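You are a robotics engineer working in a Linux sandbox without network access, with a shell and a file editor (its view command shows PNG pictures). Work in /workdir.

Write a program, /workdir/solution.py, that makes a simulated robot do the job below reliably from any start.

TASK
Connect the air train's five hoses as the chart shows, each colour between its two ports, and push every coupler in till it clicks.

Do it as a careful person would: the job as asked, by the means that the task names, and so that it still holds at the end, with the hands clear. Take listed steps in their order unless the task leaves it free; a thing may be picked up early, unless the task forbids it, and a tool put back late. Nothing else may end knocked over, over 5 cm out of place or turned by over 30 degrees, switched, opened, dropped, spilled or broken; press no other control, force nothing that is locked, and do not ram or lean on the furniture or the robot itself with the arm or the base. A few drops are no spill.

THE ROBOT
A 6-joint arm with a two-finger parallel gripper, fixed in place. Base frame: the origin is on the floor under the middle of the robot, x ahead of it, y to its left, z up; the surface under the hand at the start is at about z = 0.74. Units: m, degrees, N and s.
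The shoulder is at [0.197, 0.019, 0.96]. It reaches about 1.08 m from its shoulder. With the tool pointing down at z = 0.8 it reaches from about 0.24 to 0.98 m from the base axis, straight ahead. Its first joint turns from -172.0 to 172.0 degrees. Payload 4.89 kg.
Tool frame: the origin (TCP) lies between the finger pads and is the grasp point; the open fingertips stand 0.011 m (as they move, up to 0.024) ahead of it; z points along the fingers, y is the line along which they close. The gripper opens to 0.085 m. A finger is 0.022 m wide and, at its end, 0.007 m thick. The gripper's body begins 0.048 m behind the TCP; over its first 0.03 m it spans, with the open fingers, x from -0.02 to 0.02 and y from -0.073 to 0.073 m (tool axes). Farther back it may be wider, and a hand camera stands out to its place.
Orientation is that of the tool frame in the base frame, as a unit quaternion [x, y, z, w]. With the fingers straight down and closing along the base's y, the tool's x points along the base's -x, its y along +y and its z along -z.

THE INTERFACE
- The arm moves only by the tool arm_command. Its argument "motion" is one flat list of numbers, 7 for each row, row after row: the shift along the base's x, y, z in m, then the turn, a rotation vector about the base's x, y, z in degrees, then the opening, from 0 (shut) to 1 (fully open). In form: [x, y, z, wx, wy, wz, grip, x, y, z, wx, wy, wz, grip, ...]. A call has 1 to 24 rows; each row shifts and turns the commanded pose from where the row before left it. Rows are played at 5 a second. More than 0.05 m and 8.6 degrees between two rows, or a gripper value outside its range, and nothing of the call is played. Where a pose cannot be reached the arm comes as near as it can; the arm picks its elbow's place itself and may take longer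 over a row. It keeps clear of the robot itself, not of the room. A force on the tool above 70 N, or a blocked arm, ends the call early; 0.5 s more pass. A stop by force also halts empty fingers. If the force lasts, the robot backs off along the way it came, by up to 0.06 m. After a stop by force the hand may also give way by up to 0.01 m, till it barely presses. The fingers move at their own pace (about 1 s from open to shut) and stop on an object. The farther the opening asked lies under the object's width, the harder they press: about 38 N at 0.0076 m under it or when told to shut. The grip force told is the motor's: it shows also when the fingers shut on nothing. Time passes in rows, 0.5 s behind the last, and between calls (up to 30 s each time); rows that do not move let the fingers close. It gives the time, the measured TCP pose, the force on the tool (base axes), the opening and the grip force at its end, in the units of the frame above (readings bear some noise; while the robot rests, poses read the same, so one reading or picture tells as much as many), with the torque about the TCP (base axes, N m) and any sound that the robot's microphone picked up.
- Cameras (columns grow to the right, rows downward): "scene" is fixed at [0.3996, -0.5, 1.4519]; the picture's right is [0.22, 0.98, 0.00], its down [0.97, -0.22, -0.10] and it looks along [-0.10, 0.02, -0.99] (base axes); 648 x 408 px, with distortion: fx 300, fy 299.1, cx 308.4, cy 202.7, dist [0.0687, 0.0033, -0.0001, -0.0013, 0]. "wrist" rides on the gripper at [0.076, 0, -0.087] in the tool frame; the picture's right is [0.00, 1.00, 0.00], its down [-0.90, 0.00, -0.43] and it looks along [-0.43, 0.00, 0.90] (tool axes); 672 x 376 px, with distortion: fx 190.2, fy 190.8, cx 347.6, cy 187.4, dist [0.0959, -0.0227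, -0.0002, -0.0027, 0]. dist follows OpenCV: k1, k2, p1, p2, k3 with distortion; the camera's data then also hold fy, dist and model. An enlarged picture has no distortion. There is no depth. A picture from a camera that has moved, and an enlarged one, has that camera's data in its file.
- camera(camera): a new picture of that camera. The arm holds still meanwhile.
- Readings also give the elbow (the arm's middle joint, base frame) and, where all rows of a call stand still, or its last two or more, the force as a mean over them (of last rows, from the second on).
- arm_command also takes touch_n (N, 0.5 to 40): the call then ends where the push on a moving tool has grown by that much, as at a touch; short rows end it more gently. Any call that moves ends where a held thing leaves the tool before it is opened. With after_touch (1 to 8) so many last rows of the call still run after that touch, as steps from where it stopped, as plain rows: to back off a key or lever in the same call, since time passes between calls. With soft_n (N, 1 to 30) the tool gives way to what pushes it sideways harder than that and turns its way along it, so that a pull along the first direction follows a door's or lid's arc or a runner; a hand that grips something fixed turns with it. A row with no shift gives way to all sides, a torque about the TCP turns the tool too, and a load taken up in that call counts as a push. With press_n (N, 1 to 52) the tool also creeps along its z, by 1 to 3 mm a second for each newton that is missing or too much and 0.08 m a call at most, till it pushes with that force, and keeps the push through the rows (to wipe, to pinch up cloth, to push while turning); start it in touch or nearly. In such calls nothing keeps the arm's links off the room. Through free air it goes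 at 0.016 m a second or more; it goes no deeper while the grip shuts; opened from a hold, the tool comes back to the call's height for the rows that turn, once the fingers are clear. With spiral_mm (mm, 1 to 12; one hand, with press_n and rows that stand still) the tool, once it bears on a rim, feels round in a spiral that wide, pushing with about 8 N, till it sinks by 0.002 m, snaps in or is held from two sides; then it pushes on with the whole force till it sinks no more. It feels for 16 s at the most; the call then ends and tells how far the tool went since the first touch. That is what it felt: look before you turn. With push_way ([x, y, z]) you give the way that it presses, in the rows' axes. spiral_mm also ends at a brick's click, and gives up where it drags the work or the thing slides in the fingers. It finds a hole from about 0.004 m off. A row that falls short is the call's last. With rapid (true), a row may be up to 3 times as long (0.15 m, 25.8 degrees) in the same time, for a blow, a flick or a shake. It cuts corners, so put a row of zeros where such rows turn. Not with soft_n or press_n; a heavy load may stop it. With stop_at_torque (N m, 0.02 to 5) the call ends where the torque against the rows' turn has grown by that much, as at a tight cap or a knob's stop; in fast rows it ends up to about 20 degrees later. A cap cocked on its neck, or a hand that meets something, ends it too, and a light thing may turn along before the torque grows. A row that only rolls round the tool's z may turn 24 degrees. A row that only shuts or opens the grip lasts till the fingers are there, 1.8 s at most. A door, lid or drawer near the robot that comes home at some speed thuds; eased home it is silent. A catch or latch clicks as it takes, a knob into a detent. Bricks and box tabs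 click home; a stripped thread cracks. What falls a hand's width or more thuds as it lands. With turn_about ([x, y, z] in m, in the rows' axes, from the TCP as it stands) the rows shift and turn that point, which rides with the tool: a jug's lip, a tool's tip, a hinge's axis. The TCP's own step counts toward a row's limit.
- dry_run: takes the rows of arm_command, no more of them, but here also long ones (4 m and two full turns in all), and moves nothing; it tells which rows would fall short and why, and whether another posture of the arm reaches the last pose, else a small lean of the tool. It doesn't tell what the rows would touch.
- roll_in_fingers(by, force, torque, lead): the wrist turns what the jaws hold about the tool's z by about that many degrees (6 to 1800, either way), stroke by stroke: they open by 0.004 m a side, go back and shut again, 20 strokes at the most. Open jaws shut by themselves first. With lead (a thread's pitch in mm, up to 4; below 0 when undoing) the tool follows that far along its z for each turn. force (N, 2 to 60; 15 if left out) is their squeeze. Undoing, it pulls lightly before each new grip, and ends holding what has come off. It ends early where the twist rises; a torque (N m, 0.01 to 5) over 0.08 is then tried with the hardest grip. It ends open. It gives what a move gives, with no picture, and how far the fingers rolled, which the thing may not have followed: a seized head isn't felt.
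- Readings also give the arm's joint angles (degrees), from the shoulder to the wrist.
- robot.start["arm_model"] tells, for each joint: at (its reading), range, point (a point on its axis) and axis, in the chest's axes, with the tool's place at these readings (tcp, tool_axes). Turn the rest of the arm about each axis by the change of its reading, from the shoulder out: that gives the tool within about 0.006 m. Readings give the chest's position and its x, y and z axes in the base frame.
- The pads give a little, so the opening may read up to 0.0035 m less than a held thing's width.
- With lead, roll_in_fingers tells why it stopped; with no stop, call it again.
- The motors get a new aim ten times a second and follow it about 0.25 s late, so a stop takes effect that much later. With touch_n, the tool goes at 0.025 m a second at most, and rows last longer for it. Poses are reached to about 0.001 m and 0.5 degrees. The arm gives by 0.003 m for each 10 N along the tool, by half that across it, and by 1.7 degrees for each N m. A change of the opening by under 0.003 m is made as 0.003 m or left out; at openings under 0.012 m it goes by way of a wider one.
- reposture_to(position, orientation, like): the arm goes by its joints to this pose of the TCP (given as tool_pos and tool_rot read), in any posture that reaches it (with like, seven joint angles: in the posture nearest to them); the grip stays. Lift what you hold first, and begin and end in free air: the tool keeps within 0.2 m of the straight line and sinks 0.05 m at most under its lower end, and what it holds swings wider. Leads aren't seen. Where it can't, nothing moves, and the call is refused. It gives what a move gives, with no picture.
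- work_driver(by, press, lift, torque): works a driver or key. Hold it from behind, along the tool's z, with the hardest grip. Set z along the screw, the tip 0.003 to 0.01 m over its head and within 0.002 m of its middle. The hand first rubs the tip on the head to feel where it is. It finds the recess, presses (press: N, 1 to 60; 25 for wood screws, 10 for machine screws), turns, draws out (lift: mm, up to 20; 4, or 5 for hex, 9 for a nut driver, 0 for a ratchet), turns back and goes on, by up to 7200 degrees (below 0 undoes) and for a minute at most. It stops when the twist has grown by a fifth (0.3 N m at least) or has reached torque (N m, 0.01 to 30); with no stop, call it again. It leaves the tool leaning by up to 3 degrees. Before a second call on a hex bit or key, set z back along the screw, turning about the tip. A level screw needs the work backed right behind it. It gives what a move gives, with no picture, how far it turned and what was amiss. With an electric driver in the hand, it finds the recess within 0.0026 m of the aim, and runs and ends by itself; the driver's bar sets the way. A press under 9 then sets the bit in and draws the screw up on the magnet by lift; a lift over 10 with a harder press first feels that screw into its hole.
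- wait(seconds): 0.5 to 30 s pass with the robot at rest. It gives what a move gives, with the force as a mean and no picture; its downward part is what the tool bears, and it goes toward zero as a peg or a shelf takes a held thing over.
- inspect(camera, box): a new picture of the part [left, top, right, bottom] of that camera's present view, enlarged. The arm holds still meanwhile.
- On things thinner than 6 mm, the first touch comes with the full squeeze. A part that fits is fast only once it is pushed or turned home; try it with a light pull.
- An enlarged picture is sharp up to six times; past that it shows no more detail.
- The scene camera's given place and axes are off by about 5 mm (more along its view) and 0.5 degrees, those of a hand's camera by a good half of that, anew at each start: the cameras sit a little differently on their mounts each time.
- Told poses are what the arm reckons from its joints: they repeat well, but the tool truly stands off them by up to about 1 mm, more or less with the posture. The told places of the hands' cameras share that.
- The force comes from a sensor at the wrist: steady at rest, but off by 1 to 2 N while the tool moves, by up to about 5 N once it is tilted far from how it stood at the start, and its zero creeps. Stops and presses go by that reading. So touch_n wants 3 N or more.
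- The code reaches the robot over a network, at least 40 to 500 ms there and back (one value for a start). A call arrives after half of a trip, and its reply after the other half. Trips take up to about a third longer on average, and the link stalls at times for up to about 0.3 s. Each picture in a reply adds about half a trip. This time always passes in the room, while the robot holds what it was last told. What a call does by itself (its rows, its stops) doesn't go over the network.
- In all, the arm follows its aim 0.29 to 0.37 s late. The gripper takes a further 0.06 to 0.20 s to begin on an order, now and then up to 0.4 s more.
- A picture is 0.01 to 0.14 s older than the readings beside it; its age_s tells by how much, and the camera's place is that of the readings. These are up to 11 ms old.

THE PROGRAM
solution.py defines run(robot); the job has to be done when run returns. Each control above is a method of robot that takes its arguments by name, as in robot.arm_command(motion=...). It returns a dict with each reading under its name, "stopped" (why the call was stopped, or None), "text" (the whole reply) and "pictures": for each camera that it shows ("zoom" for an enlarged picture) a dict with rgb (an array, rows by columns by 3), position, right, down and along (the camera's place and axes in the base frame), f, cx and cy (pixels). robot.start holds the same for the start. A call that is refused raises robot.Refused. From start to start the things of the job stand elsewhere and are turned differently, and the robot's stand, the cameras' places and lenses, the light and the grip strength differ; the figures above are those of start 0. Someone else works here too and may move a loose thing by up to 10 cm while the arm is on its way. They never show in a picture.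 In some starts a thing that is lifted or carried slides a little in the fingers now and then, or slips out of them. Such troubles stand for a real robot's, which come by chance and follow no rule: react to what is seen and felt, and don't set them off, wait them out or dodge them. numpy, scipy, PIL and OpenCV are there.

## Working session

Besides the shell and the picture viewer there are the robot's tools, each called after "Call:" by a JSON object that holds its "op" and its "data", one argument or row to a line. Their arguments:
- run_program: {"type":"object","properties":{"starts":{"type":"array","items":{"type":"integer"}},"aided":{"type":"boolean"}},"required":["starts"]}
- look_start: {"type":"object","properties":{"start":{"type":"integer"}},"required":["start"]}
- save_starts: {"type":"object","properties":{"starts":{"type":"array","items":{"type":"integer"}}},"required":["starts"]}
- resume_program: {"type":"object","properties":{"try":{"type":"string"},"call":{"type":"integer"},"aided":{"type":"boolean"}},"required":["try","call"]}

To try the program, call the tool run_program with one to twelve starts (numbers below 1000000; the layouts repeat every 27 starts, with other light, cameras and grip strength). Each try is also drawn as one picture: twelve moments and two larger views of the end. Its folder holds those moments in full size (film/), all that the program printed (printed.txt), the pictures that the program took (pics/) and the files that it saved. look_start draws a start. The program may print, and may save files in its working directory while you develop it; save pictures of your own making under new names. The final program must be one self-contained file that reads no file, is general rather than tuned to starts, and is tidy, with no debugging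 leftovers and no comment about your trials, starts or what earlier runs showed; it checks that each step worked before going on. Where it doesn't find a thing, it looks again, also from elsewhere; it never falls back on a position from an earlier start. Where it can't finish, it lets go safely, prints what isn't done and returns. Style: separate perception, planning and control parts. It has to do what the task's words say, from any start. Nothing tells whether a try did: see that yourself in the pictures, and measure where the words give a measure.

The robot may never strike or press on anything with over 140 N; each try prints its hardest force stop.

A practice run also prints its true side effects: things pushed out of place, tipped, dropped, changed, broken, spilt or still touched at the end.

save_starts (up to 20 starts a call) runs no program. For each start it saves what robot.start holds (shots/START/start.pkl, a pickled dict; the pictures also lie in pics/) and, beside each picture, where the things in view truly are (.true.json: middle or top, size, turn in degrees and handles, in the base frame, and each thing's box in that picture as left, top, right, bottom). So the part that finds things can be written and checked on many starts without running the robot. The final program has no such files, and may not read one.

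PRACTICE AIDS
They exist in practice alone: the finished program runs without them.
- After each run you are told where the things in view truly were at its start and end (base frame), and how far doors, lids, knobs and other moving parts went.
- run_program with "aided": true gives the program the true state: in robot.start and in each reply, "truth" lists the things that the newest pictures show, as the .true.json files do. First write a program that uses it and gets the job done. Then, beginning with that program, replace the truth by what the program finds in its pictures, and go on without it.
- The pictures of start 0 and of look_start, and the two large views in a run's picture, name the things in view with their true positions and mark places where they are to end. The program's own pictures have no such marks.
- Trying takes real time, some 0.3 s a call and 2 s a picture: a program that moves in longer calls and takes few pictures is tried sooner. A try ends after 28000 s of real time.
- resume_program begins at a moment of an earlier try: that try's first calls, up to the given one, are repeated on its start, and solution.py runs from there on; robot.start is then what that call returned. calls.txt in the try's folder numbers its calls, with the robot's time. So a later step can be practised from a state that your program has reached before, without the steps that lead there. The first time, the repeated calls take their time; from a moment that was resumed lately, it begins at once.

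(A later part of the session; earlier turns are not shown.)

```bash
cd /workdir && sed -n 1,520p solution.py
```

```text
"""Connect the five hoses of the air train as its chart shows.

The program works from the hand camera alone. It finds the row of ports and
calibrates the camera on it. Then, coupler by coupler, it surveys the bench,
grips a coupler by its sleeve, carries it to its port and pushes it in until it
snaps. A hose's first end is hoisted till the hose hangs free, and the hose is
laid out so that its other end lands in the open. An end that the fingers can't
get at is first drawn, towed, slid or raked clear. At the end every port is
looked at, and a coupler that isn't home is pushed again.

Parts: 1 the job and its geometry, 2 perception, 3 planning, 4 control, 5 the job's steps.
"""
from dataclasses import dataclass, replace
from functools import cached_property
from itertools import combinations, permutations

import cv2
import numpy as np
from scipy import ndimage
from scipy.optimize import least_squares
from scipy.spatial.transform import Rotation
from scipy.special import expit

# ----------------------------------------------------------------------------
# 1. The job and its geometry (m, degrees, N)
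# ----------------------------------------------------------------------------

CHART = {
    "red": ("pump out", "drier in"),
    "blue": ("drier out", "flowmeter in"),
    "green": ("flowmeter out", "cylinder in"),
    "yellow": ("cylinder out", "oil trap in"),
    "black": ("oil trap out", "gas counter in"),
}
# The train's build: how far each port lies to the left of the middle of the row.
PORTS = {
    "gas counter in": 0.300, "flowmeter in": 0.204, "flowmeter out": 0.156, "pump out": 0.060,
    "oil trap in": -0.036, "oil trap out": -0.084, "drier in": -0.156, "drier out": -0.204,
    "cylinder in": -0.276, "cylinder out": -0.324,
}
BENCH_Z = 0.74
PORT_Z = BENCH_Z + 0.042
PORT_LENGTH = 0.0115
TRAIN_HALF_LENGTH = 0.348
BENCH_DEPTH = 0.33
BENCH_HALF_WIDTH = 0.58

# A coupler's parts along its axis, from the middle of its sleeve: (from, to, radius).
TAIL = (-0.020, -0.013, 0.005)
SLEEVE = (-0.013, 0.013, 0.0074)
NOSE = (0.013, 0.027, 0.004)
HOSE_RADIUS = 0.0035
HOSE_LENGTH = 0.555
# A hose is a springy U: two stiff legs of this length, which hinge at its bend.
LEG = 0.27

FULL_OPENING = 0.085
FINGER_REACH = 0.0235
FINGER_HALF_WIDTH = 0.011
FINGER_THICKNESS = 0.007
FIRST_JOINT = np.array([0.06, 0.0])
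WRIST_OFFSET = 0.134
# How far from the first joint the hand works freely with its fingers down.
EASY_REACH = 0.85
CAMERA_IN_TOOL = np.array([0.076, 0.0, -0.087])

UP = np.array([0.0, 0.0, 1.0])


def direction(heading, pitch=0.0):
    """Unit vector for a heading and a pitch (nose up is positive)."""
    h, p = np.radians([heading, pitch])
    return np.array([np.cos(h) * np.cos(p), np.sin(h) * np.cos(p), np.sin(p)])


def heading_of(vector):
    return float(np.degrees(np.arctan2(vector[1], vector[0])))


def wrapped(angle):
    return (angle + 180.0) % 360.0 - 180.0


def unit(vector):
    return vector / np.linalg.norm(vector, axis=-1, keepdims=True)


@dataclass
class Pose:
    """A pose of the hand: fingers down, tilted towards the heading and rolled about it.
    They close across the heading, and the camera is behind them."""
    position: np.ndarray
    heading: float
    tilt: float = 0.0
    roll: float = 0.0

    @staticmethod
    def of(position, axes):
        heading, roll, lean = Rotation.from_matrix(axes * [-1, 1, -1]).as_euler("ZXY", degrees=True)
        return Pose(position, heading, -lean, roll)

    @property
    def axes(self):
        turned = Rotation.from_euler("ZXY", [self.heading, self.roll, -self.tilt], degrees=True)
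        return turned.as_matrix() * [-1, 1, -1]

    @property
    def wrist_turn(self):
        """The heading as seen from the arm; the wrist's stop lies near 180."""
        return wrapped(self.heading - arm_heading(self.position))

    def shifted(self, by):
        return replace(self, position=self.position + by)

    def at_height(self, z):
        return self.shifted(UP * (z - self.position[2]))

    def way_to(self, goal, step, turn):
        """Even steps to the goal that don't take the wrist through its stop."""
        swing = (goal.wrist_turn - self.wrist_turn
                 + wrapped(arm_heading(goal.position) - arm_heading(self.position)))
        shift = goal.position - self.position
        angles = np.array([swing, goal.tilt - self.tilt, goal.roll - self.roll])
        count = int(max(1, np.ceil(np.linalg.norm(shift) / step), np.ceil(np.linalg.norm(angles) / turn)))
        return [Pose(self.position + shift * share, *([self.heading, self.tilt, self.roll] + angles * share))
                for share in np.arange(1, count + 1) / count]


def arm_heading(position):
    """The heading of the arm's plane while the hand is at this place; the wrist stands off to its left."""
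    spoke = position[:2] - FIRST_JOINT
    return heading_of(spoke) - np.degrees(np.arcsin(min(WRIST_OFFSET / np.linalg.norm(spoke), 1.0)))


@dataclass
class Train:
    """The row of units. Its own axes: ahead (into the ports), left and up."""
    middle: np.ndarray
    heading: float

    @property
    def axes(self):
        return np.column_stack([direction(self.heading), direction(self.heading + 90.0), UP])

    def place(self, ahead, left, z):
        return np.append(self.middle, 0.0) + self.axes @ [ahead, left, z]

    def local(self, points):
        return (np.asarray(points) - np.append(self.middle, 0.0)) @ self.axes

    def port(self, name):
        """The middle of the port's mouth."""
        return self.place(0.0, PORTS[name], PORT_Z)


@dataclass
class Coupler:
    colour: str
    centre: np.ndarray
    heading: float
    pitch: float = 0.0
    score: float = 0.0

    @property
    def axis(self):
        return direction(self.heading, self.pitch)

    def at(self, along):
        return self.centre + along * self.axis

    @property
    def body(self):
        """A row of points along the coupler."""
        return np.linspace(self.at(-0.02), self.at(0.02), 5)

    def is_near(self, other, reach):
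        """Of the same colour, within reach and pointing much the same way."""
        return (self.colour == other.colour and np.linalg.norm(self.centre[:2] - other.centre[:2]) < reach
                and abs(wrapped(self.heading - other.heading)) < 40.0)


# ----------------------------------------------------------------------------
# 2. Perception
# ----------------------------------------------------------------------------

class View:
    """An undistorted picture and its camera. `mount` corrects the camera's told
    place (3 shifts) and axes (a rotation vector), both in the camera's axes."""

    def __init__(self, picture, mount=np.zeros(6)):
        self.picture = picture
        told = np.column_stack([picture["right"], picture["down"], picture["along"]])
        self.origin = np.asarray(picture["position"]) + told @ mount[:3]
        self.axes = told @ Rotation.from_rotvec(mount[3:]).as_matrix()
        self.focal = picture["f"]
        self.centre = np.array([picture["cx"], picture["cy"]])
        self.size = np.array(picture["rgb"].shape[1::-1])

    def project(self, points):
        seen = (points - self.origin) @ self.axes
        return self.centre + self.focal * seen[..., :2] / np.maximum(seen[..., 2:], 1e-3)

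    def shows(self, points, margin=2):
        pixels = self.project(points)
        return np.all((pixels >= margin) & (pixels < self.size - margin), axis=-1)

    def rays(self, pixels):
        flat = (pixels - self.centre) / self.focal
        return unit(np.concatenate([flat, np.ones_like(flat[..., :1])], axis=-1) @ self.axes.T)

    def on_level(self, pixels, z):
        rays = self.rays(pixels)
        return self.origin + rays * (z - self.origin[2]) / np.minimum(rays[..., 2:], -1e-3)

    def sample(self, image, points):
        """The image's values at a 2-D array of points in the room."""
        pixels = self.project(points).astype(np.float32)
        return cv2.remap(image, pixels[..., 0], pixels[..., 1], cv2.INTER_LINEAR)

    @cached_property
    def balanced(self):
        """The picture scaled so that the grey bench reads (1, 1, 1)."""
        image = cv2.GaussianBlur(self.picture["rgb"].astype(np.float32), (0, 0), 0.7)
        pixels = image[::4, ::4].reshape(-1, 3)
        top = pixels.max(axis=1)
        plain = (np.ptp(pixels, axis=1) < 0.3 * top) & (top > 0.5 * np.percentile(top, 85))
        return image / np.maximum(np.median(pixels[plain] if plain.any() else pixels, axis=0), 1.0)

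    @cached_property
    def colours(self):
        """For each paint, how surely every pixel shows it (0 to 1). Brass counts as yellow."""
        hue, saturation, value = cv2.split(cv2.cvtColor(self.balanced, cv2.COLOR_RGB2HSV))

        def paint(middle, spread, least):
            return (expit((spread - np.abs(wrapped(hue - middle))) / 2.5)
                    * expit((saturation - least) / 0.04) * expit((saturation * value - 0.10) / 0.02))

        maps = {"red": paint(358, 20, 0.40), "yellow": paint(45, 23, 0.40),
                "green": paint(130, 35, 0.33), "blue": paint(220, 22, 0.36)}
        maps["black"] = expit((0.52 - value) / 0.04) * np.clip(1.0 - sum(maps.values()), 0.0, 1.0)
        return {name: sure.astype(np.float32) for name, sure in maps.items()}


def find_train(view):
    """The pose of the port pattern among the picture's brass spots, or None."""
    count, _, stats, middles = cv2.connectedComponentsWithStats(
        (view.colours["yellow"] > 0.5).astype(np.uint8))
    if count < 2:
        return None
    spots = view.on_level(middles[1:], PORT_Z)
    scale = np.abs((spots - view.origin) @ view.axes[:, 2]) / view.focal
    area = stats[1:, cv2.CC_STAT_AREA] * scale ** 2
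    spots = spots[(area > 6e-5) & (area < 1.2e-3) & (np.linalg.norm(spots[:, :2], axis=1) < 1.3), :2]
    lefts = np.array(list(PORTS.values()))
    best, best_score = None, 6.5
    for i, first in enumerate(spots):
        for second in spots[:i]:
            span = np.linalg.norm(first - second)
            if span < 0.2:
                continue
            left = (first - second) / span
            if first[0] * left[1] - first[1] * left[0] < 0:
                left = -left
            reach = (first - second) @ left
            for k, m in zip(*np.nonzero(np.abs(lefts[:, None] - lefts - reach) < 0.015)):
                middle = (first + second - (lefts[k] + lefts[m]) * left) / 2
                misses = np.linalg.norm(middle + lefts[:, None, None] * left - spots, axis=2).min(axis=1)
                score = np.sum(np.clip(1 - (misses / 0.018) ** 2, 0, 1))
                if score > best_score:
                    ahead = np.array([left[1], -left[0]])
                    best_score = score
                    best = Train(middle - ahead * PORT_LENGTH / 2, heading_of(ahead))
    return best


def find_bore(view, train, name, reach):
    """The pixel of a port's open bore within `reach` of where it is expected, or None."""
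    mouth, cell = train.port(name), 0.0004
    if not view.shows(mouth, margin=12):
        return None
    steps = np.arange(-reach - 0.011, reach + 0.011, cell)
    grid = mouth + steps[None, :, None] * train.axes[:, 1] + steps[:, None, None] * UP
    patch = view.sample(view.balanced, grid)
    yellowness = patch[..., :2].mean(axis=2) - patch[..., 2]
    brass = np.clip(yellowness / max(0.6 * np.percentile(yellowness, 95), 0.1), 0.0, 1.0)
    radius = np.hypot(*np.mgrid[-25:26, -25:26]) * cell
    ring, bore = (radius > 0.0063) & (radius < 0.0095), radius < 0.0035
    fit = cv2.matchTemplate(brass, (ring / ring.sum() - bore / bore.sum()).astype(np.float32), cv2.TM_CCORR)
    row, column = np.unravel_index(fit.argmax(), fit.shape)
    window = np.s_[row:row + 51, column:column + 51]
    if fit[row, column] < 0.5 or np.percentile(brass[window][ring], 10) < 0.5:
        return None
    weight = np.clip(0.7 - brass[window], 0, None) * (radius < 0.0072)
    if weight.sum() < 1.0:
        return None
    return view.project(np.tensordot(weight, grid[window], 2) / weight.sum())


def calibrate(pictures, train):
    """Fit the train's pose and the camera's mount to the bores in several pictures.
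    Gives (train, mount), or None where too few bores are seen or they don't agree."""
    def misfit(values):
        fitted, mount = Train(values[:2], values[2]), values[3:]
        views = [View(picture, mount) for picture in pictures]
        errors = [(views[i].project(fitted.port(name)) - pixel) / views[i].focal / 0.002
                  for i, name, pixel in sightings]
        return np.concatenate(errors + [mount[:3] / 0.002, mount[3:] / 0.004])

    sightings = [(i, name, find_bore(view, train, name, 0.016))
                 for i, view in enumerate(map(View, pictures)) for name in PORTS]
    sightings = [sighting for sighting in sightings if sighting[2] is not None]
    if len(sightings) < 12 or len({name for _, name, _ in sightings}) < 7:
        return None
    start = np.concatenate([train.middle, [train.heading], np.zeros(6)])
    result = least_squares(misfit, start, loss="soft_l1", f_scale=2.0, x_scale="jac")
    if np.median(np.abs(result.fun[:2 * len(sightings)])) > 1.5:
        return None
    return Train(result.x[:2], result.x[2]), result.x[3:]


class BenchMap:
    """The paints lying on a part of the bench, seen straight from above in the train's axes."""
    LEVEL = BENCH_Z + 0.006

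    def __init__(self, views, train, ahead, left, cell=0.001):
        self.train, self.cell, self.eye = train, cell, views[0].origin
        self.corner = np.array([ahead[0], left[0]])
        rows, columns = np.meshgrid(np.arange(*ahead, cell), np.arange(*left, cell), indexing="ij")
        local = np.stack([rows, columns, np.full_like(rows, self.LEVEL)], axis=-1)
        points = train.place(0, 0, 0) + local @ train.axes.T
        self.seen = np.zeros(rows.shape, bool)
        self.paint = {colour: np.zeros(rows.shape, np.float32) for colour in CHART}
        for view in views:
            fresh = view.shows(points) & ~self.seen & (rows < 0.008)
            for colour, layer in self.paint.items():
                layer[fresh] = view.sample(view.colours[colour], points)[fresh]
            self.seen |= fresh
        self.paint["black"][rows < 0.006 - BENCH_DEPTH] = 0.0
        self.taken = np.clip(sum(self.paint.values()), 0.0, 1.0)

    @cached_property
    def hoses(self):
        """The paints without the couplers' brass, which shows as specks of yellow."""
        labels, _ = ndimage.label(self.paint["yellow"] > 0.5)
        large = np.bincount(labels.ravel()) * self.cell ** 2 > 3.3e-4
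        return self.paint | {"yellow": self.paint["yellow"] * large[labels]}

    def cells(self, points):
        return ((points[..., :2] - self.train.middle) @ self.train.axes[:2, :2] - self.corner) / self.cell

    def read(self, layer, points):
        """The layer's values at these points (x, y, ...) of the room."""
        return ndimage.map_coordinates(layer, np.moveaxis(self.cells(points), -1, 0), order=1, output=np.float32)

    def cast(self, points, z):
        """Where things at these points (x, y, ...) and this height show on the map."""
        return self.eye[:2] + (points[..., :2] - self.eye[:2]) * (self.eye[2] - self.LEVEL) / (self.eye[2] - z)

    def room(self, clearance, points):
        """What a layer of clearances gives at these points, with the hoses that arch over them."""
        return np.min([self.read(clearance, self.cast(points, BENCH_Z + height)) for height in (0.004, 0.03)], axis=0)

    def point(self, row, column):
        return self.train.place(*(self.corner + self.cell * np.array([row, column])), BENCH_Z + SLEEVE[2])


def patch(along, across, step=0.002):
    """Points (along, across) that fill a rectangle."""
    spans = [np.linspace(low, high, max(2, round((high - low) / step) + 1)) for low, high in (along, across)]
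    return np.stack(np.meshgrid(*spans), axis=-1).reshape(-1, 2)


def both_sides(points):
    return np.vstack([points, points * [1, -1]])


def laid_out(points, centres, headings):
    """Points (along, across) put at each of the centres and headings."""
    angle = np.radians(headings)[..., None]
    along, across = points.T
    return np.asarray(centres)[..., None, :2] + np.stack(
        [along * np.cos(angle) - across * np.sin(angle), along * np.sin(angle) + across * np.cos(angle)], axis=-1)


def coupler_scores(bench, colour, centres, headings):
    """How well couplers of this colour at these places fit the map (about 1 at best)."""
    own, brass = bench.paint[colour], bench.paint["yellow"]
    others = np.clip(bench.taken - own - (brass if colour != "yellow" else 0), 0.0, 1.0)

    def share(layer, points):
        return bench.read(layer, laid_out(points, centres, headings)).mean(axis=-1)

    def shown(layer, points):
        return share(layer, points) + 0.6 * share(others, points)

    sleeve = patch((-0.010, 0.010), (-0.006, 0.006), 0.003)
    nose = patch((0.018, 0.025), (-0.002, 0.002))
    tail = patch((-0.0185, -0.0165), (-0.002, 0.002))
    hose = patch((-0.034, -0.026), (-0.001, 0.001))
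    beside = both_sides(np.vstack([patch((0.019, 0.027), (0.0075, 0.0085)), patch((-0.028, -0.020), (0.008, 0.009)),
                                   patch((-0.008, 0.008), (0.0115, 0.0125), 0.004)]))
    beyond = patch((0.033, 0.037), (-0.002, 0.002))
    score = (0.45 * shown(own, sleeve) + 0.3 * shown(brass, nose) + 0.1 * shown(brass, tail)
             + 0.15 * shown(own, hose) - 0.25 * share(own, beside)
             - (0.3 if colour == "yellow" else 0.05) * share(own, beyond))
    if colour != "yellow":
        score -= 0.2 * share(brass, hose) + 0.2 * share(brass, beyond) * share(brass, beside)
    return score * (share(own, sleeve) > 0.4) * (share(brass, nose) + share(brass, tail) > 0.3)


def find_couplers(bench, colour, least):
    """The couplers of one colour that lie on the map, the surest first."""
    width = ndimage.uniform_filter(bench.paint[colour], round(0.013 / bench.cell))
    near_brass = ndimage.maximum_filter(bench.paint["yellow"], round(0.04 / bench.cell)) > 0.5
    stride = round(0.002 / bench.cell)
    cells = np.argwhere(((width > 0.5) & near_brass)[::stride, ::stride]) * stride
    if not len(cells):
        return []
    centres = np.array([bench.point(*cell) for cell in cells])
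    headings = np.arange(0.0, 360.0, 7.5)
    scores = coupler_scores(bench, colour, centres[:, None], headings[None])
    found = []
    while scores.max() > least:
        index, turn = np.unravel_index(scores.argmax(), scores.shape)
        best = Coupler(colour, centres[index], headings[turn], score=float(scores.max()))
        found.append(best)
        along, across = ((centres - best.centre) @ np.column_stack([best.axis, np.cross(UP, best.axis)])).T
        scores[(np.abs(along) < 0.026) & (np.abs(across) < 0.012)] = 0.0
    return found


TRAIL_STEP = 0.005


def trace_hose(bench, coupler, length):
    """Follow a hose on the map from its coupler's tail, also where other things cross it."""
    own = ndimage.gaussian_filter(bench.paint[coupler.colour], 0.0015 / bench.cell)
    guide = own + 0.5 * np.clip(bench.taken - bench.paint[coupler.colour], 0.0, 1.0)
    feeler = patch((0.003, 0.018), (-0.001, 0.001), 0.003)
    turns = np.arange(-32.0, 33.0, 4.0)
    trail, heading, hidden = [coupler.at(TAIL[0])], coupler.heading + 180.0, 0
    while len(trail) * TRAIL_STEP < length and hidden < 8:
        support = bench.read(guide, laid_out(feeler, trail[-1], heading + turns)).mean(axis=-1)
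        if support.max() < 0.3:
            break
        heading += turns[np.argmax(support - 0.003 * np.abs(turns))]
        trail.append(trail[-1] + TRAIL_STEP * direction(heading))
        hidden = 0 if bench.read(own, trail[-1][None])[0] > 0.4 else hidden + 1
    return np.array(trail[:len(trail) - hidden])


def lying_over(bench, coupler, length):
    """The colours that cross over a coupler or over this much of its hose."""
    line = np.vstack([np.linspace(coupler.at(0.01), coupler.at(-0.01), 5), trace_hose(bench, coupler, length)[2:]])
    line = np.vstack([line, line[-1] + np.arange(1, 5)[:, None] * (line[-1] - line[-2])])
    hidden = bench.read(bench.paint[coupler.colour], line) < 0.3
    return {colour for colour, layer in bench.hoses.items() if np.any(hidden & (bench.read(layer, line) > 0.7))}


def follow_from_port(bench, colour, port):
    """The loose end of a hose that sits in this port, from where its trail on the map ends:
    the coupler as it would lie there, and the trail back from it."""
    sleeve = bench.train.port(port) - SLEEVE[1] * bench.train.axes[:, 0]
    plugged = Coupler(colour, np.append(bench.cast(sleeve, PORT_Z), BENCH_Z + SLEEVE[2]), bench.train.heading)
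    trail = trace_hose(bench, plugged, HOSE_LENGTH)[::-1]
    if len(trail) < 10:
        return None, trail
    heading = heading_of(trail[0] - trail[5])
    rest = HOSE_LENGTH - TRAIL_STEP * len(trail) - TAIL[0]
    return Coupler(colour, trail[0] + rest * direction(heading), heading), trail


def straight_stretches(bench, colour):
    """The points and headings (both ways) at which this hose shows whole and runs straight."""
    own = bench.hoses[colour]
    points = np.array([bench.point(*cell) for cell in np.argwhere(own[::3, ::3] > 0.8) * 3]).reshape(-1, 3)
    headings = np.arange(0.0, 360.0, 6.0)
    stretch = laid_out(patch((-0.024, 0.024), (-0.001, 0.001), 0.004), points[:, None], headings[None])
    places, turns = np.nonzero(bench.read(own, stretch).mean(axis=-1) > 0.85)
    return points[places], headings[turns]


def snapped(bench, colour, trail):
    """A trail from another map, set on the hose as this map shows it."""
    own = ndimage.gaussian_filter(bench.paint[colour], 0.002 / bench.cell)
    across = unit(np.cross(UP, np.gradient(trail, axis=0)))
    asides = np.arange(-0.016, 0.0161, 0.0005)
    support = bench.read(own, trail[:, None] + asides[:, None] * across[:, None])
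    best = np.argmax(ndimage.gaussian_filter1d(support, 1.0, axis=0) - 8.0 * np.abs(asides), axis=1)
    return trail + asides[best, None] * across


def find_obstacles(bench, coupler, trail):
    """Where the map shows something other than this coupler and this stretch of its hose.
    The shadows that line things don't count."""
    def band(line, radius):
        mask = np.zeros(bench.seen.shape, np.uint8)
        cells = np.round(bench.cells(np.array(line))[:, ::-1]).astype(np.int32)
        return cv2.polylines(mask, [cells], False, 1, round(2 * (radius + 0.0025) / bench.cell)) > 0

    tail, sleeve, nose = [band([coupler.at(start + 0.002), coupler.at(end - 0.002)], radius)
                          for start, end, radius in (TAIL, SLEEVE, NOSE)]
    own = tail | sleeve | nose | band(trail, HOSE_RADIUS)
    lining = ndimage.distance_transform_edt(bench.taken - bench.paint["black"] < 0.5) * bench.cell < 0.003
    excused = dict.fromkeys(CHART, False) | {"yellow": tail | nose, "black": own | lining}
    excused[coupler.colour] = excused[coupler.colour] | own
    things = np.any([(layer > 0.55) > excused[colour] for colour, layer in bench.paint.items()], axis=0) | ~bench.seen
    return ndimage.binary_opening(things, np.ones((4, 4))).astype(np.uint8)


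def silhouette_depths(origin, rays, coupler, parts):
    """How far inside the outline of each part (a cylinder on the coupler's axis) each ray passes."""
    offset = origin - coupler.centre
    cosine = rays @ coupler.axis
    sine = np.sqrt(np.maximum(1.0 - cosine ** 2, 1e-4))
    aside = np.abs(np.cross(rays, coupler.axis) @ offset) / sine
    along = offset @ coupler.axis + cosine * (cosine * (offset @ coupler.axis) - rays @ offset) / sine ** 2
    depths = []
    for start, end, radius in parts:
        chord = np.sqrt(np.maximum(radius ** 2 - aside ** 2, 0.0)) * np.abs(cosine)
```

```bash
cd /workdir && sed -n 520,1080p solution.py
```

```text
        chord = np.sqrt(np.maximum(radius ** 2 - aside ** 2, 0.0)) * np.abs(cosine)
        depths.append(np.minimum(radius - aside, chord + sine * np.minimum(along - start, end - along)))
    return depths


class CouplerModel:
    """Compares the pixels round a coupler with what a coupler in a given pose would show.
    `port` is the (mouth, heading) of a port near by, whose brass mustn't be taken for the coupler's."""
    PARTS = [(-0.034, TAIL[0], HOSE_RADIUS), TAIL, SLEEVE, NOSE]

    def __init__(self, view, near, margin, port=None):
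        self.colour = near.colour
        self.origin = view.origin
        distance = (near.centre - view.origin) @ view.axes[:, 2]
        stride = max(1, round(0.0005 * view.focal / distance))
        self.pixel_mm = 1000 * stride * distance / view.focal
        pixels = np.stack(np.meshgrid(*[np.arange(0, size, stride) for size in view.size]), axis=-1).reshape(-1, 2)
        rays = view.rays(pixels.astype(float))
        inside = np.max(silhouette_depths(self.origin, rays, near, self.PARTS[1:]), axis=0) > -margin
        off_port = np.ones(len(rays), bool)
        if port is not None:
            off_port = silhouette_depths(self.origin, rays, Coupler("", *port), [(0.0, 0.014, 0.013)])[0] < 0
            between_pads = silhouette_depths(self.origin, rays, near, [(-0.1, 0.1, 0.006)])[0] > 0
            inside &= off_port & between_pads | (near.colour != "yellow")
        self.rays, self.brass_counts, (columns, rows) = rays[inside], off_port[inside], pixels[inside].T
        paints = {colour: layer[rows, columns] for colour, layer in view.colours.items()}
        self.brass = cv2.morphologyEx(view.colours["yellow"], cv2.MORPH_CLOSE, np.ones((5, 5)))[rows, columns]
        self.own = paints[near.colour]
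        self.open = 1.0 - np.clip(sum(paints[colour] for colour in ("red", "green", "blue")
                                      if colour != near.colour), 0.0, 1.0) * 0.7

    def drawn(self, coupler, blur, swell):
        """How much paint and how much brass each pixel would show."""
        depths = silhouette_depths(self.origin, self.rays, coupler, self.PARTS)
        eye = (self.origin - coupler.centre) @ coupler.axis
        paint, brass, free = 0.0, 0.0, 1.0
        for part, depth in sorted(zip(self.PARTS, depths), key=lambda pair: abs(eye - np.mean(pair[0][:2]))):
            cover = free * expit((depth + swell) / blur)
            free = free - cover
            paint, brass = (paint, brass + cover) if part in (TAIL, NOSE) else (paint + cover, brass)
        return paint, brass

    def errors(self, coupler, blur, swell=0.0):
        paint, brass = self.drawn(coupler, blur, swell)
        if self.colour == "yellow":
            errors = [paint + brass - self.brass]
        elif self.colour == "black":
            errors = [(brass - self.brass) * self.brass_counts, 0.5 * paint * (1.0 - self.own)]
        else:
            errors = [(brass - self.brass) * self.brass_counts, paint - self.own]
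        return (np.array(errors) * self.open).ravel() * self.pixel_mm

    def agreement(self, coupler):
        """The share of the coupler that shows as it should."""
        paint, brass = self.drawn(coupler, 0.0003, 0.0)
        paint_seen = np.sum(paint * self.own) / max(np.sum(paint), 1.0)
        brass = brass * self.brass_counts
        brass_seen = np.sum(brass * self.brass) / max(np.sum(brass), 1.0)
        return float(min(paint_seen + 0.15, brass_seen)) * (np.sum(paint) * self.pixel_mm ** 2 > 150)


def nudged(coupler, change):
    """The coupler shifted (along, to the left, up) and turned (heading, pitch).
    A pitched coupler has rocked on to an edge of its sleeve, which raises it."""
    along, left, up, heading, pitch = change[:5]
    up = up + SLEEVE[1] * np.sin(np.radians(np.hypot(pitch, 1.0) - 1.0))
    shift = along * direction(coupler.heading) + left * direction(coupler.heading + 90.0) + up * UP
    return replace(coupler, centre=coupler.centre + shift,
                   heading=coupler.heading + heading, pitch=coupler.pitch + pitch)


def fit_coupler(view, guess, spread, starts=((0, 0, 0, 0, 0),), port=None):
    """Refine a coupler's pose in a close view. `spread` tells how far each of the five
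    figures of nudged() may be off, `starts` where to begin. Its score is its agreement."""
    spread, starts = np.append(spread, 0.0003), np.array(starts, float)
    model = CouplerModel(view, guess, 0.005 + np.abs(starts[:, :3]).max(), port)
    if len(model.rays) < 100:
        return replace(guess, score=0.0)
    costs = [np.sum(model.errors(nudged(guess, start), 0.001) ** 2) + np.sum((start / spread[:5]) ** 2)
             for start in starts]
    scaled = np.append(starts[np.argmin(costs)], 0.0) / spread
    for blur, margin in ((0.0008, 0.004), (0.0003, 0.002)):
        model = CouplerModel(view, nudged(guess, scaled * spread), margin, port)

        def misfit(step):
            change = (scaled + step) * spread
            return np.append(model.errors(nudged(guess, change), blur, change[5]), scaled + step)

        scaled = scaled + least_squares(misfit, np.zeros(6), max_nfev=25).x
    fitted = nudged(guess, scaled * spread)
    return replace(fitted, score=model.agreement(fitted))


def fit_lying(view, guess):
    return fit_coupler(view, guess, (0.005, 0.003, 0.0005, 6.0, 1.0))


def fit_held(view, guess, port):
    starts = [(along, 0, 0, 0, pitch) for along in np.arange(-0.009, 0.0121, 0.003) for pitch in range(-20, 11, 5)]
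    return fit_coupler(view, guess, (0.005, 0.0015, 0.0003, 0.7, 8.0), starts, port)


def port_state(view, train, name, colour, play):
    """'empty', 'home' (to within `play`), 'partly in' or 'unclear'.
    A yellow sleeve merges with the port's brass, which makes it seem a millimetre deeper in."""
    if find_bore(view, train, name, 0.004) is not None:
        return "empty"
    home = Coupler(colour, train.port(name) - SLEEVE[1] * train.axes[:, 0], train.heading)
    fitted = fit_coupler(view, home, (0.006, 0.001, 0.0003, 2.0, 1.0),
                         [(-out, 0, 0, 0, 0) for out in np.arange(0, 0.013, 0.002)], (train.port(name), train.heading))
    out = (home.centre - fitted.centre) @ train.axes[:, 0] + 0.001 * (colour == "yellow")
    if fitted.score < 0.5:
        return "unclear"
    return "home" if out < play else "partly in"


# ----------------------------------------------------------------------------
# 3. Planning
# ----------------------------------------------------------------------------

GRASP_TILT = 13.0
GRASP_SETBACK = 0.002
GRASP_GAP = 0.022
TIGHT_GAP = 0.018
HOSE_GAP = 0.015
TIP_CLEARANCE = 0.0006
LEASH = 0.41
# The hand's way down with a hose that hangs from it, as (share of the way, height, tilt): from over the place
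# for the free end to over the place for the bend, which then lands without sliding back against other hoses.
LAYING = ((0.0, 0.62, 45.0), (0.0, 0.55, 45.0), (0.4, 0.48, 40.0), (0.67, 0.4, 30.0), (0.9, 0.3, 20.0))
# From there on to the port, as (distance behind the goal, height).
SETTLING = ((0.095, 0.19), (0.04, 0.12))

HAND_OUTLINE = np.array(
    [(x * side, y * flank, z) for side in (-1, 1) for flank in (-1, 1) for x, y, z in (
        (0.011, 0.019, 0.0235), (0.011, 0.025, 0.0), (0.014, 0.036, -0.022), (0.02, 0.052, -0.042),
        (0.02, 0.066, -0.058), (0.02, 0.066, -0.078))]
    + [(*(radius * direction(turn)[:2]), z) for turn in range(0, 360, 30)
       for radius, z in ((0.04, -0.09), (0.045, -0.16), (0.06, -0.22), (0.06, -0.3))]
    + [CAMERA_IN_TOOL + 0.022 * np.array([x, y, z]) for x in (-1, 1) for y in (-1, 1) for z in (-1, 1)])


def room_to_train(pose, train, plugged=()):
    """How far the hand could go towards the train before it touches a unit or a plugged coupler."""
    ahead, left, z = train.local(pose.position + HAND_OUTLINE @ pose.axes.T).T
    front = np.where(np.abs(z - PORT_Z) < 0.016, 0.0, PORT_LENGTH)
    for name in plugged:
        front[(np.abs(z - PORT_Z) < 0.014) & (np.abs(left - PORTS[name]) < 0.025)] = TAIL[0] - SLEEVE[1]
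    front[(np.abs(left) > TRAIN_HALF_LENGTH + 0.03) | (z > BENCH_Z + 0.34)] = 0.1
    return float(np.min(front - ahead))


def kept_off(pose, train, room, plugged=()):
    """The pose, drawn back as far as needed to leave this much room to the train."""
    return pose.shifted(-max(room - room_to_train(pose, train, plugged), 0.0) * train.axes[:, 0])


def route(start, goal, train, lowest=0.0):
    """Poses from start to goal that rise over `lowest` first and keep off the train."""
    high_start = start.at_height(max(start.position[2], lowest))
    high_goal = goal.at_height(max(goal.position[2], lowest))
    way = [high_start] + high_start.way_to(high_goal, 0.035, 7.0)
    short = [max(0.02 - room_to_train(pose, train), 0.0) for pose in way]
    short = ndimage.maximum_filter1d(short, 3)
    return [pose.shifted(-by * train.axes[:, 0]) for pose, by in zip(way, short)] + [goal]


def eased(pose):
    """The pose, and others that lie more and more towards the middle of the arm's range."""
    spoke = np.append(pose.position[:2] - FIRST_JOINT, 0.0)
    way = unit(spoke) * np.sign(0.65 * EASY_REACH - np.linalg.norm(spoke))
    return [pose.shifted(by * way) for by in (0.0, 0.03, 0.06, 0.09)]


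def on_leash(pose, anchor):
    """The pose, lowered as far as a hose from the anchor to the hand asks."""
    headroom = np.sqrt(max(LEASH ** 2 - np.sum((pose.position - anchor)[:2] ** 2), 0.08 ** 2))
    return pose.at_height(min(pose.position[2], anchor[2] + headroom))


def pinch_pose(point, heading, tilt):
    """The hand with its fingertips just over the bench and its pads on both sides of the point."""
    turn = wrapped(heading - arm_heading(point))
    pose = Pose(point, heading + np.clip(turn, -170.0, 170.0) - turn, tilt)
    lowest = FINGER_REACH * np.cos(np.radians(tilt)) + FINGER_HALF_WIDTH * abs(np.sin(np.radians(tilt)))
    rise = BENCH_Z + TIP_CLEARANCE + lowest - point[2]
    return pose.shifted(pose.axes[:, 2] * rise / pose.axes[2, 2])


def carried_along(pose, coupler, spot):
    """Where a hand on the coupler's hose has to go to bring the coupler to the spot."""
    swing = spot.heading - coupler.heading
    offset = Rotation.from_euler("z", swing, degrees=True).apply(pose.position - coupler.centre)
    return pinch_pose(np.append((spot.centre + offset)[:2], BENCH_Z + HOSE_RADIUS), pose.heading + swing, 0.0)


def footprint(gap):
    """The place that the fingertips take and enclose."""
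    half = gap / 2 + FINGER_THICKNESS + 0.001
    return patch((-0.013, 0.013), (-half, half), 0.001)


class Surroundings:
    """A loose end on a map, with its hose's trail and what else is there."""

    def __init__(self, bench, coupler, plugged, trail=None):
        self.bench, self.coupler, self.plugged = bench, coupler, plugged
        self.trail = trace_hose(bench, coupler, LEG - 0.03) if trail is None else trail
        self.obstacles = find_obstacles(bench, coupler, self.trail)

    def covered(self, points):
        """Which of these places have something on them, or may have a hose arching over them."""
        return np.max([self.bench.read(self.obstacles, self.bench.cast(points, BENCH_Z + height))
                       for height in (0.004, 0.016, 0.028, 0.04)], axis=0) > 0.5

    def reachable(self, pose):
        train = self.bench.train
        return room_to_train(pose, train, self.plugged) > 0.004 and train.local(pose.position)[0] > -BENCH_DEPTH - 0.005

    def landing(self, point, heading, radius, gap, tilt):
        """The hand's pose astride a round thing, set off to the side where that keeps the fingers clear, or None."""
        play = gap / 2 - radius - 0.0015
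        asides = np.array([0.0, -0.5, 0.5, -1.0, 1.0]) * play
        middles = point + asides[:, None] * direction(heading + 90.0)
        areas = self.covered(laid_out(footprint(gap), middles, np.array(heading))).sum(axis=-1)
        best = np.argmin(areas + 2000 * np.abs(asides))
        pose = pinch_pose(middles[best], heading, tilt)
        return pose if areas[best] < 14 and self.reachable(pose) else None

    def hose_point(self, index):
        """A point of the trail and its heading towards the coupler."""
        around = self.trail[max(index - 2, 0):index + 3]
        return np.append(self.trail[index][:2], BENCH_Z + HOSE_RADIUS), heading_of(around[0] - around[-1])

    def hose_landings(self, tilt, turns=(0.0,), step=1):
        """(index on the trail, pose) for each clear place astride the hose, from the coupler on or back to it.
        Of the hand's turns, those that leave the wrist room to its stop come first."""
        for index in range(3, len(self.trail) - 2)[::step]:
            point, heading = self.hose_point(index)
            own = self.bench.read(self.bench.paint[self.coupler.colour], self.trail[index - 2:index + 3])
            if own.min() < 0.5:
                continue
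            for turn in sorted(turns, key=lambda turn: abs(Pose(point, heading + turn).wrist_turn) > 135.0):
                pose = self.landing(point, heading + turn, HOSE_RADIUS, HOSE_GAP, tilt)
                if pose is not None:
                    yield index, pose
                    break

    def direct_grasp(self):
        return self.landing(self.coupler.at(-GRASP_SETBACK), self.coupler.heading, SLEEVE[2], GRASP_GAP, GRASP_TILT)

    def tight_grasp(self):
        """The hand's pose close astride the sleeve, whatever lies beside it. None where the train is too near."""
        pose = pinch_pose(self.coupler.at(-GRASP_SETBACK), self.coupler.heading, GRASP_TILT)
        return pose if self.reachable(pose) else None

    def beside_connected(self):
        """Whether a hose that sits in a port runs where the fingers would take the coupler."""
        place = laid_out(footprint(GRASP_GAP + 0.01), self.coupler.centre, np.array(self.coupler.heading))
        layers = [self.bench.hoses[colour] * self.obstacles for colour, ports in CHART.items()
                  if colour != self.coupler.colour and self.plugged & set(ports)]
        return any(np.sum(self.bench.read(layer, place) > 0.55) > 40 for layer in layers)

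    def lies_along_train(self):
        """Whether the coupler and the hose next to it lie too near the train for the hand to stand astride."""
        return np.all(self.bench.train.local(self.trail[:14])[:, 0] > -0.075)

    def rake_landings(self):
        """Poses of the shut fingers just beyond the hose, on the train's side, the clearest first."""
        train, options = self.bench.train, []
        for index in range(3, len(self.trail) - 2, 2):
            point = self.hose_point(index)[0] + 0.018 * train.axes[:, 0]
            pose = kept_off(pinch_pose(point, train.heading, 20.0), train, 0.003, self.plugged)
            area = self.covered(laid_out(footprint(0.0), point, np.array(train.heading))).sum()
            short = train.local(point)[0] - train.local(pose.position + FINGER_REACH * pose.axes[:, 2])[0]
            options.append((area + 2 * index + 2e4 * max(short, 0.0), pose))
        return [pose for _, pose in sorted(options, key=lambda option: option[0])]

    def sliding_grasps(self):
        """Ways that come down astride the hose and run along it to the sleeve."""
        grasp = pinch_pose(self.coupler.at(-GRASP_SETBACK), self.coupler.heading, GRASP_TILT)
        behind = grasp.shifted(-0.032 * self.coupler.axis)
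        for index, pose in self.hose_landings(GRASP_TILT):
            if index > 18:
                return
            along = [pinch_pose(*self.hose_point(i), GRASP_TILT) for i in range(index - 4, 5, -4)]
            way = [pose, *along, behind, grasp]
            if all(self.reachable(step) and abs(step.wrist_turn - grasp.wrist_turn) < 50.0 for step in way):
                yield way

    def clear_spot(self, anchored, away=0.0):
        """Where the coupler would lie clear and stay: its leg swung about the hose's bend, by `away` or more."""
        bench, coupler = self.bench, self.coupler
        free = ndimage.distance_transform_edt(1 - self.obstacles) * bench.cell
        other_leg = self.obstacles * (bench.paint[coupler.colour] > 0.5)
        bend = self.trail[-1] if np.linalg.norm(self.trail[-1] - coupler.centre) > 0.15 else coupler.at(-LEG)
        leg = (coupler.centre - bend) * [1, 1, 0]
        options = []
        for swing in np.arange(-60.0, 61.0, 3.0):
            for stretch in np.arange(-0.03, 0.031, 0.015) * (1 if anchored else 2):
                swung = (np.linalg.norm(leg) + stretch) * direction(heading_of(leg) + swing)
                spot = replace(coupler, heading=coupler.heading + swing, centre=coupler.centre - leg + swung)
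                if np.linalg.norm(spot.centre - coupler.centre) < away:
                    continue
                clearance = bench.room(free, spot.body).min()
                room = room_to_train(pinch_pose(spot.centre, spot.heading, GRASP_TILT), bench.train, PORTS)
                inside = bench.train.local(spot.centre)[0] + BENCH_DEPTH
                crossing = bench.read(other_leg, np.linspace(coupler.at(-0.05), spot.at(-0.05), 80)).max()
                too_far = max(np.linalg.norm(spot.centre[:2] - FIRST_JOINT) - EASY_REACH, 0.0)
                options.append((min(clearance, 0.036) + min(room, 0.035) + 2 * min(inside, 0.05) - 0.02 * crossing
                                - too_far - 0.0003 * abs(swing) - (0.3 if anchored else 0.1) * abs(stretch), spot))
        return max(options, key=lambda option: option[0])[1]


def tow_shift(point, coupler, train):
    """How far a hose that is held at this point has to go to come out lengthwise from among the others."""
    ahead, left, z = train.local(point)
    side = -np.sign(coupler.axis @ train.axes[:, 1])
    left = np.clip(left + side * 0.18, -BENCH_HALF_WIDTH + 0.08, BENCH_HALF_WIDTH - 0.08)
    return train.place(np.clip(ahead, -0.22, -0.15), left, z) - point


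def room_for(train, coupler, plugged):
    """The room that the hand would have to the train while it grips this coupler."""
    return room_to_train(pinch_pose(coupler.at(-GRASP_SETBACK), coupler.heading, GRASP_TILT), train, plugged)


def clearances(bench, colours):
    """For each cell of the map, how far it is to the nearest hose of these colours."""
    things = ndimage.binary_opening(sum(bench.paint[colour] for colour in colours) > 0.55, np.ones((4, 4)))
    return ndimage.distance_transform_edt(~things) * bench.cell


def slides(bench, colour, couplers):
    """Ways to slide a loose hose lengthwise under the others, as (point to pinch, heading, distance), the best
    first. The fingers keep clear, the hose stays on the bench, and a coupler should come into the open."""
    train = bench.train
    free = clearances(bench, set(CHART) - {colour})
    points, headings = straight_stretches(bench, colour)
    extent = train.local(np.vstack([points] + [coupler.at(NOSE[1]) for coupler in couplers]))
    options = []
    for distance in (0.03, 0.045, 0.06, 0.08, 0.1) if len(points) else ():
        shifts = distance * np.array([direction(heading) for heading in headings])
        forward, sideways, _ = (shifts @ train.axes).T
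        tracks = laid_out(patch((-0.01, distance + 0.005), (0.0, 0.0), 0.005), points, headings)
        fingers_clear = ((bench.room(free, tracks).min(axis=-1) > 0.014)
                         & (train.local(points)[:, 0] + np.maximum(forward, 0.0) < -0.06))
        on_bench = ((forward < max(-0.04 - extent[:, 0].max(), 0.005))
                    & (forward > min(0.03 - BENCH_DEPTH - extent[:, 0].min(), 0.0))
                    & (np.abs(np.median(extent[:, 1]) + sideways) < BENCH_HALF_WIDTH - LEG))
        gains = 0.1 * distance + 0.2 * np.minimum(bench.room(free, points), 0.03)
        if couplers:
            ends = [bench.room(free, coupler.body + shifts[:, None]).min(axis=-1) for coupler in couplers]
            gains += np.minimum(np.max(ends, axis=0), 0.03)
        options += [(gains[i], (points[i], headings[i], distance)) for i in np.nonzero(fingers_clear & on_bench)[0]]
    return [slide for _, slide in sorted(options, key=lambda option: -option[0])]


def landing_aims(bench, colour, port, tried=()):
    """Where to set the free end of a hanging hose down while its other end goes to this port, so that
    it comes to lie in the open. Gives (the risk that it doesn't, the place) for each, the safest first."""
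    train = bench.train
    side = np.sign(sum(PORTS[name] for name in CHART[colour]) - 2 * PORTS[port])
    bend = train.place(-0.335, PORTS[port] - 0.025 * side, BENCH_Z)
    free = clearances(bench, set(CHART) - {colour})
    scatter = patch((-0.02, 0.02), (-0.02, 0.02), 0.01)
    options = []
    for opening in np.arange(40.0, 77.0, 3.0):
        heading = train.heading + side * opening
        places = laid_out(scatter, bend + 0.28 * direction(heading), np.array(heading))
        room = bench.room(free, places)
        aim = bend + 0.29 * direction(heading + side * 0.2 * (opening - 58.0))
        risk = (1.0 - np.mean(np.clip((room - 0.005) / 0.025, 0.0, 1.0)) + 0.004 * abs(opening - 58.0)
                + 0.03 * max(opening - 70.0, 0.0) + 0.5 * sum(np.linalg.norm(aim - other) < 0.03 for other in tried))
        options.append((risk, aim))
    return sorted(options, key=lambda option: option[0])


def setting_spot(bench, colour, port):
    """A clear place before this port to lay down a coupler that won't go in."""
    train = bench.train
    free = clearances(bench, set(CHART) - {colour})
    spots = [Coupler(colour, train.place(ahead, PORTS[port] + aside, BENCH_Z + SLEEVE[2]), train.heading)
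             for ahead in (-0.075, -0.09) for aside in np.arange(-0.1, 0.101, 0.01)]
    middle = train.place(-0.075, sum(PORTS[name] for name in CHART[colour]) / 4 + PORTS[port] / 2, BENCH_Z)
    return max(spots, key=lambda spot: min(bench.read(free, bench.cast(spot.centre, BENCH_Z + 0.02)[None])[0], 0.035)
               - 0.1 * np.linalg.norm(spot.centre - middle))


def laying_way(aim, goal, train):
    """Poses that lower a hose hanging from the hand: its free end on to the aim, then the held end to the goal."""
    ahead = train.axes[:, 0]
    start, end = aim + 0.05 * ahead, goal.position - 0.135 * ahead
    return [Pose(start + share * (end - start), train.heading, tilt).at_height(BENCH_Z + height)
            for share, height, tilt in LAYING] + settling_way(goal)


def settling_way(goal):
    return [goal.shifted(-back * direction(goal.heading)).at_height(BENCH_Z + height)
            for back, height in SETTLING] + [goal]


def is_right_end(bench, coupler, couplers):
    """Whether this coupler's leg is the right one of its hose's two, seen from the bend."""
    legs = [trace_hose(bench, end, LEG - 0.05) for end in [coupler] + [end for end in couplers if end is not coupler]]
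    forward = unit(coupler.centre - legs[0][-1])
    if len(legs) > 1:
        index = min(map(len, legs)) - 1
        return np.cross(forward, legs[1][index] - legs[0][index])[2] > 0
    beside = np.arange(0.01, 0.1, 0.002)[:, None, None] * np.cross(UP, forward)
    left, right = (bench.read(bench.paint[coupler.colour], legs[0] + side * beside).sum() for side in (1, -1))
    return left > right


def first_ends(bench, couplers, plugged):
    """The (coupler, port) that a hose can be begun with, the better first. Each coupler belongs to the port
    that leaves the U untwisted. It should be easy to take and lift, and the other end should land in the open."""
    def effort(choice):
        coupler, port = choice
        room = room_for(bench.train, coupler, plugged)
        loose_over = [colour for colour in lying_over(bench, coupler, LEG - 0.03) if not plugged & set(CHART[colour])]
        return (landing_aims(bench, coupler.colour, port)[0][0] + 0.8 * len(loose_over)
                + 0.6 * (Surroundings(bench, coupler, plugged).direct_grasp() is None)
                + 10.0 * np.clip(0.006 - room, 0.0, 0.1) + 1.5 * (room < 0.006))

    right_port, left_port = sorted(CHART[couplers[0].colour], key=PORTS.get)
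    return sorted(((coupler, right_port if is_right_end(bench, coupler, couplers) else left_port)
                   for coupler in couplers), key=effort)


def depth_inside(train, colour, point):
    """How far a point lies inside the V that the connected hose of this colour makes with the train."""
    right, left = sorted(PORTS[port] for port in CHART[colour])
    half = (left - right) / 2
    ahead, across, _ = train.local(point) - [TAIL[0] - SLEEVE[1], right + half, 0.0]
    return (half * ahead + np.sqrt(LEG ** 2 - half ** 2) * (half - abs(across))) / LEG


def span(colour):
    return np.ptp([PORTS[port] for port in CHART[colour]])


def best_order(bench, loose):
    """The order of hoses that takes the upper before the lower, those at the bench's edge early, the wide
    before the narrow, and lays the fewest over couplers that are still to be taken."""
    def harm(colour, later):
        return (1.5 * over[colour].count(later) + at_edge[later] + 1.5 * max(span(later) - span(colour), 0.0)
                + sum(0.4 * (abs(depth_inside(train, colour, coupler.at(-0.01))) < 0.035)
                      + 0.15 * (depth_inside(train, colour, coupler.centre) > 0.0) for coupler in loose[later]))

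    def margin(couplers):
        """How far inside the bench's edge a hose's weight lies; an end that isn't seen may hang over it."""
        return (np.mean([train.local(coupler.at(-0.1))[0] for coupler in couplers]) + BENCH_DEPTH
                - 0.03 * (len(couplers) < 2))

    train = bench.train
    over = {colour: [upper for coupler in couplers for upper in lying_over(bench, coupler, LEG)]
            for colour, couplers in loose.items()}
    at_edge = {colour: np.interp(margin(couplers), (0.02, 0.09), (2.0, 0.0)) for colour, couplers in loose.items()}
    harms = {pair: harm(*pair) for pair in permutations(loose, 2)}
    return min(permutations(loose), key=lambda order: sum(harms[pair] for pair in combinations(order, 2)))


def choose_end(bench, loose, plugged, attempts):
    """The next (coupler, port). A begun hose comes first; one that resists has to wait."""
    free = {colour: [port for port in CHART[colour] if port not in plugged] for colour in loose}
    colour = min(best_order(bench, loose), key=lambda colour: attempts[colour] // 4 - 1.5 * (len(free[colour]) == 1))
    if len(free[colour]) == 1:
        return loose[colour][0], free[colour][0]
    return first_ends(bench, loose[colour], plugged)[-(attempts[colour] % 4 == 2)]


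@dataclass
class Hold:
    """How a coupler sits in the hand: its sleeve's middle and its axis in the tool frame."""
    colour: str
    centre: np.ndarray
    axis: np.ndarray

    @staticmethod
    def of(coupler, pose):
        return Hold(coupler.colour, (coupler.centre - pose.position) @ pose.axes, coupler.axis @ pose.axes)

    def coupler(self, pose):
        axis = pose.axes @ self.axis
        return Coupler(self.colour, pose.position + pose.axes @ self.centre,
                       heading_of(axis), float(np.degrees(np.arcsin(axis[2]))))

    @property
    def level_tilt(self):
        """The hand's tilt at which the coupler lies level."""
        return float(np.degrees(np.arctan2(self.axis[2], -self.axis[0])))

    def pose_for(self, point, along, heading, pitch=0.0):
        """The pose that brings the coupler's point `along` its axis to `point`, at this heading and pitch."""
        pose = Pose(point, heading, float(np.clip(self.level_tilt + pitch, 9.0, 33.0)))
        return pose.shifted(-pose.axes @ (self.centre + along * self.axis))

    @property
    def fit_to_push(self):
        """Deep enough between the pads, with the sleeve's front ahead of them and not too far from level."""
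        front = self.centre + SLEEVE[1] * self.axis
        return (0.0 < self.level_tilt < 31.0 and -0.025 < front[0] < -FINGER_HALF_WIDTH
                and self.centre[2] < FINGER_REACH - 0.0005)


# ----------------------------------------------------------------------------
# 4. Control
# ----------------------------------------------------------------------------

MOST_ROWS = 24


class Trouble(Exception):
    """A step didn't work; the job looks again and goes on from what it sees."""


class Arm:
    """Moves the hand between poses, takes its pictures and keeps what was heard."""

    def __init__(self, robot):
        self.robot = robot
        self.reading = robot.start
        self.sounds = []
        self.mount = np.zeros(6)
        self.grip = min(robot.start["finger_gap"] / FULL_OPENING, 1.0)
        self.pose = self.measured()

    def measured(self):
        axes = Rotation.from_quat(self.reading["tool_rot"]).as_matrix()
        return Pose.of(np.array(self.reading["tool_pos"]), axes)

    @property
    def gap(self):
        return self.reading["finger_gap"]

    @property
    def holding(self):
        return self.grip == 0.0 and self.gap > 0.003

    @property
    def stopped(self):
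        return bool(self.reading["stopped"])

    @property
    def overloaded(self):
        return "passed its limit" in str(self.reading["stopped"])

    @property
    def force(self):
        return np.array(self.reading.get("mean force", self.reading["contact_force"]))

    def _listen(self, reply):
        if reply.get("heard"):
            self.sounds.append(str(reply["heard"]))
        return reply

    def heard(self, sound, since=0):
        return any(sound in noise for noise in self.sounds[since:])

    def _play(self, rows, **options):
```

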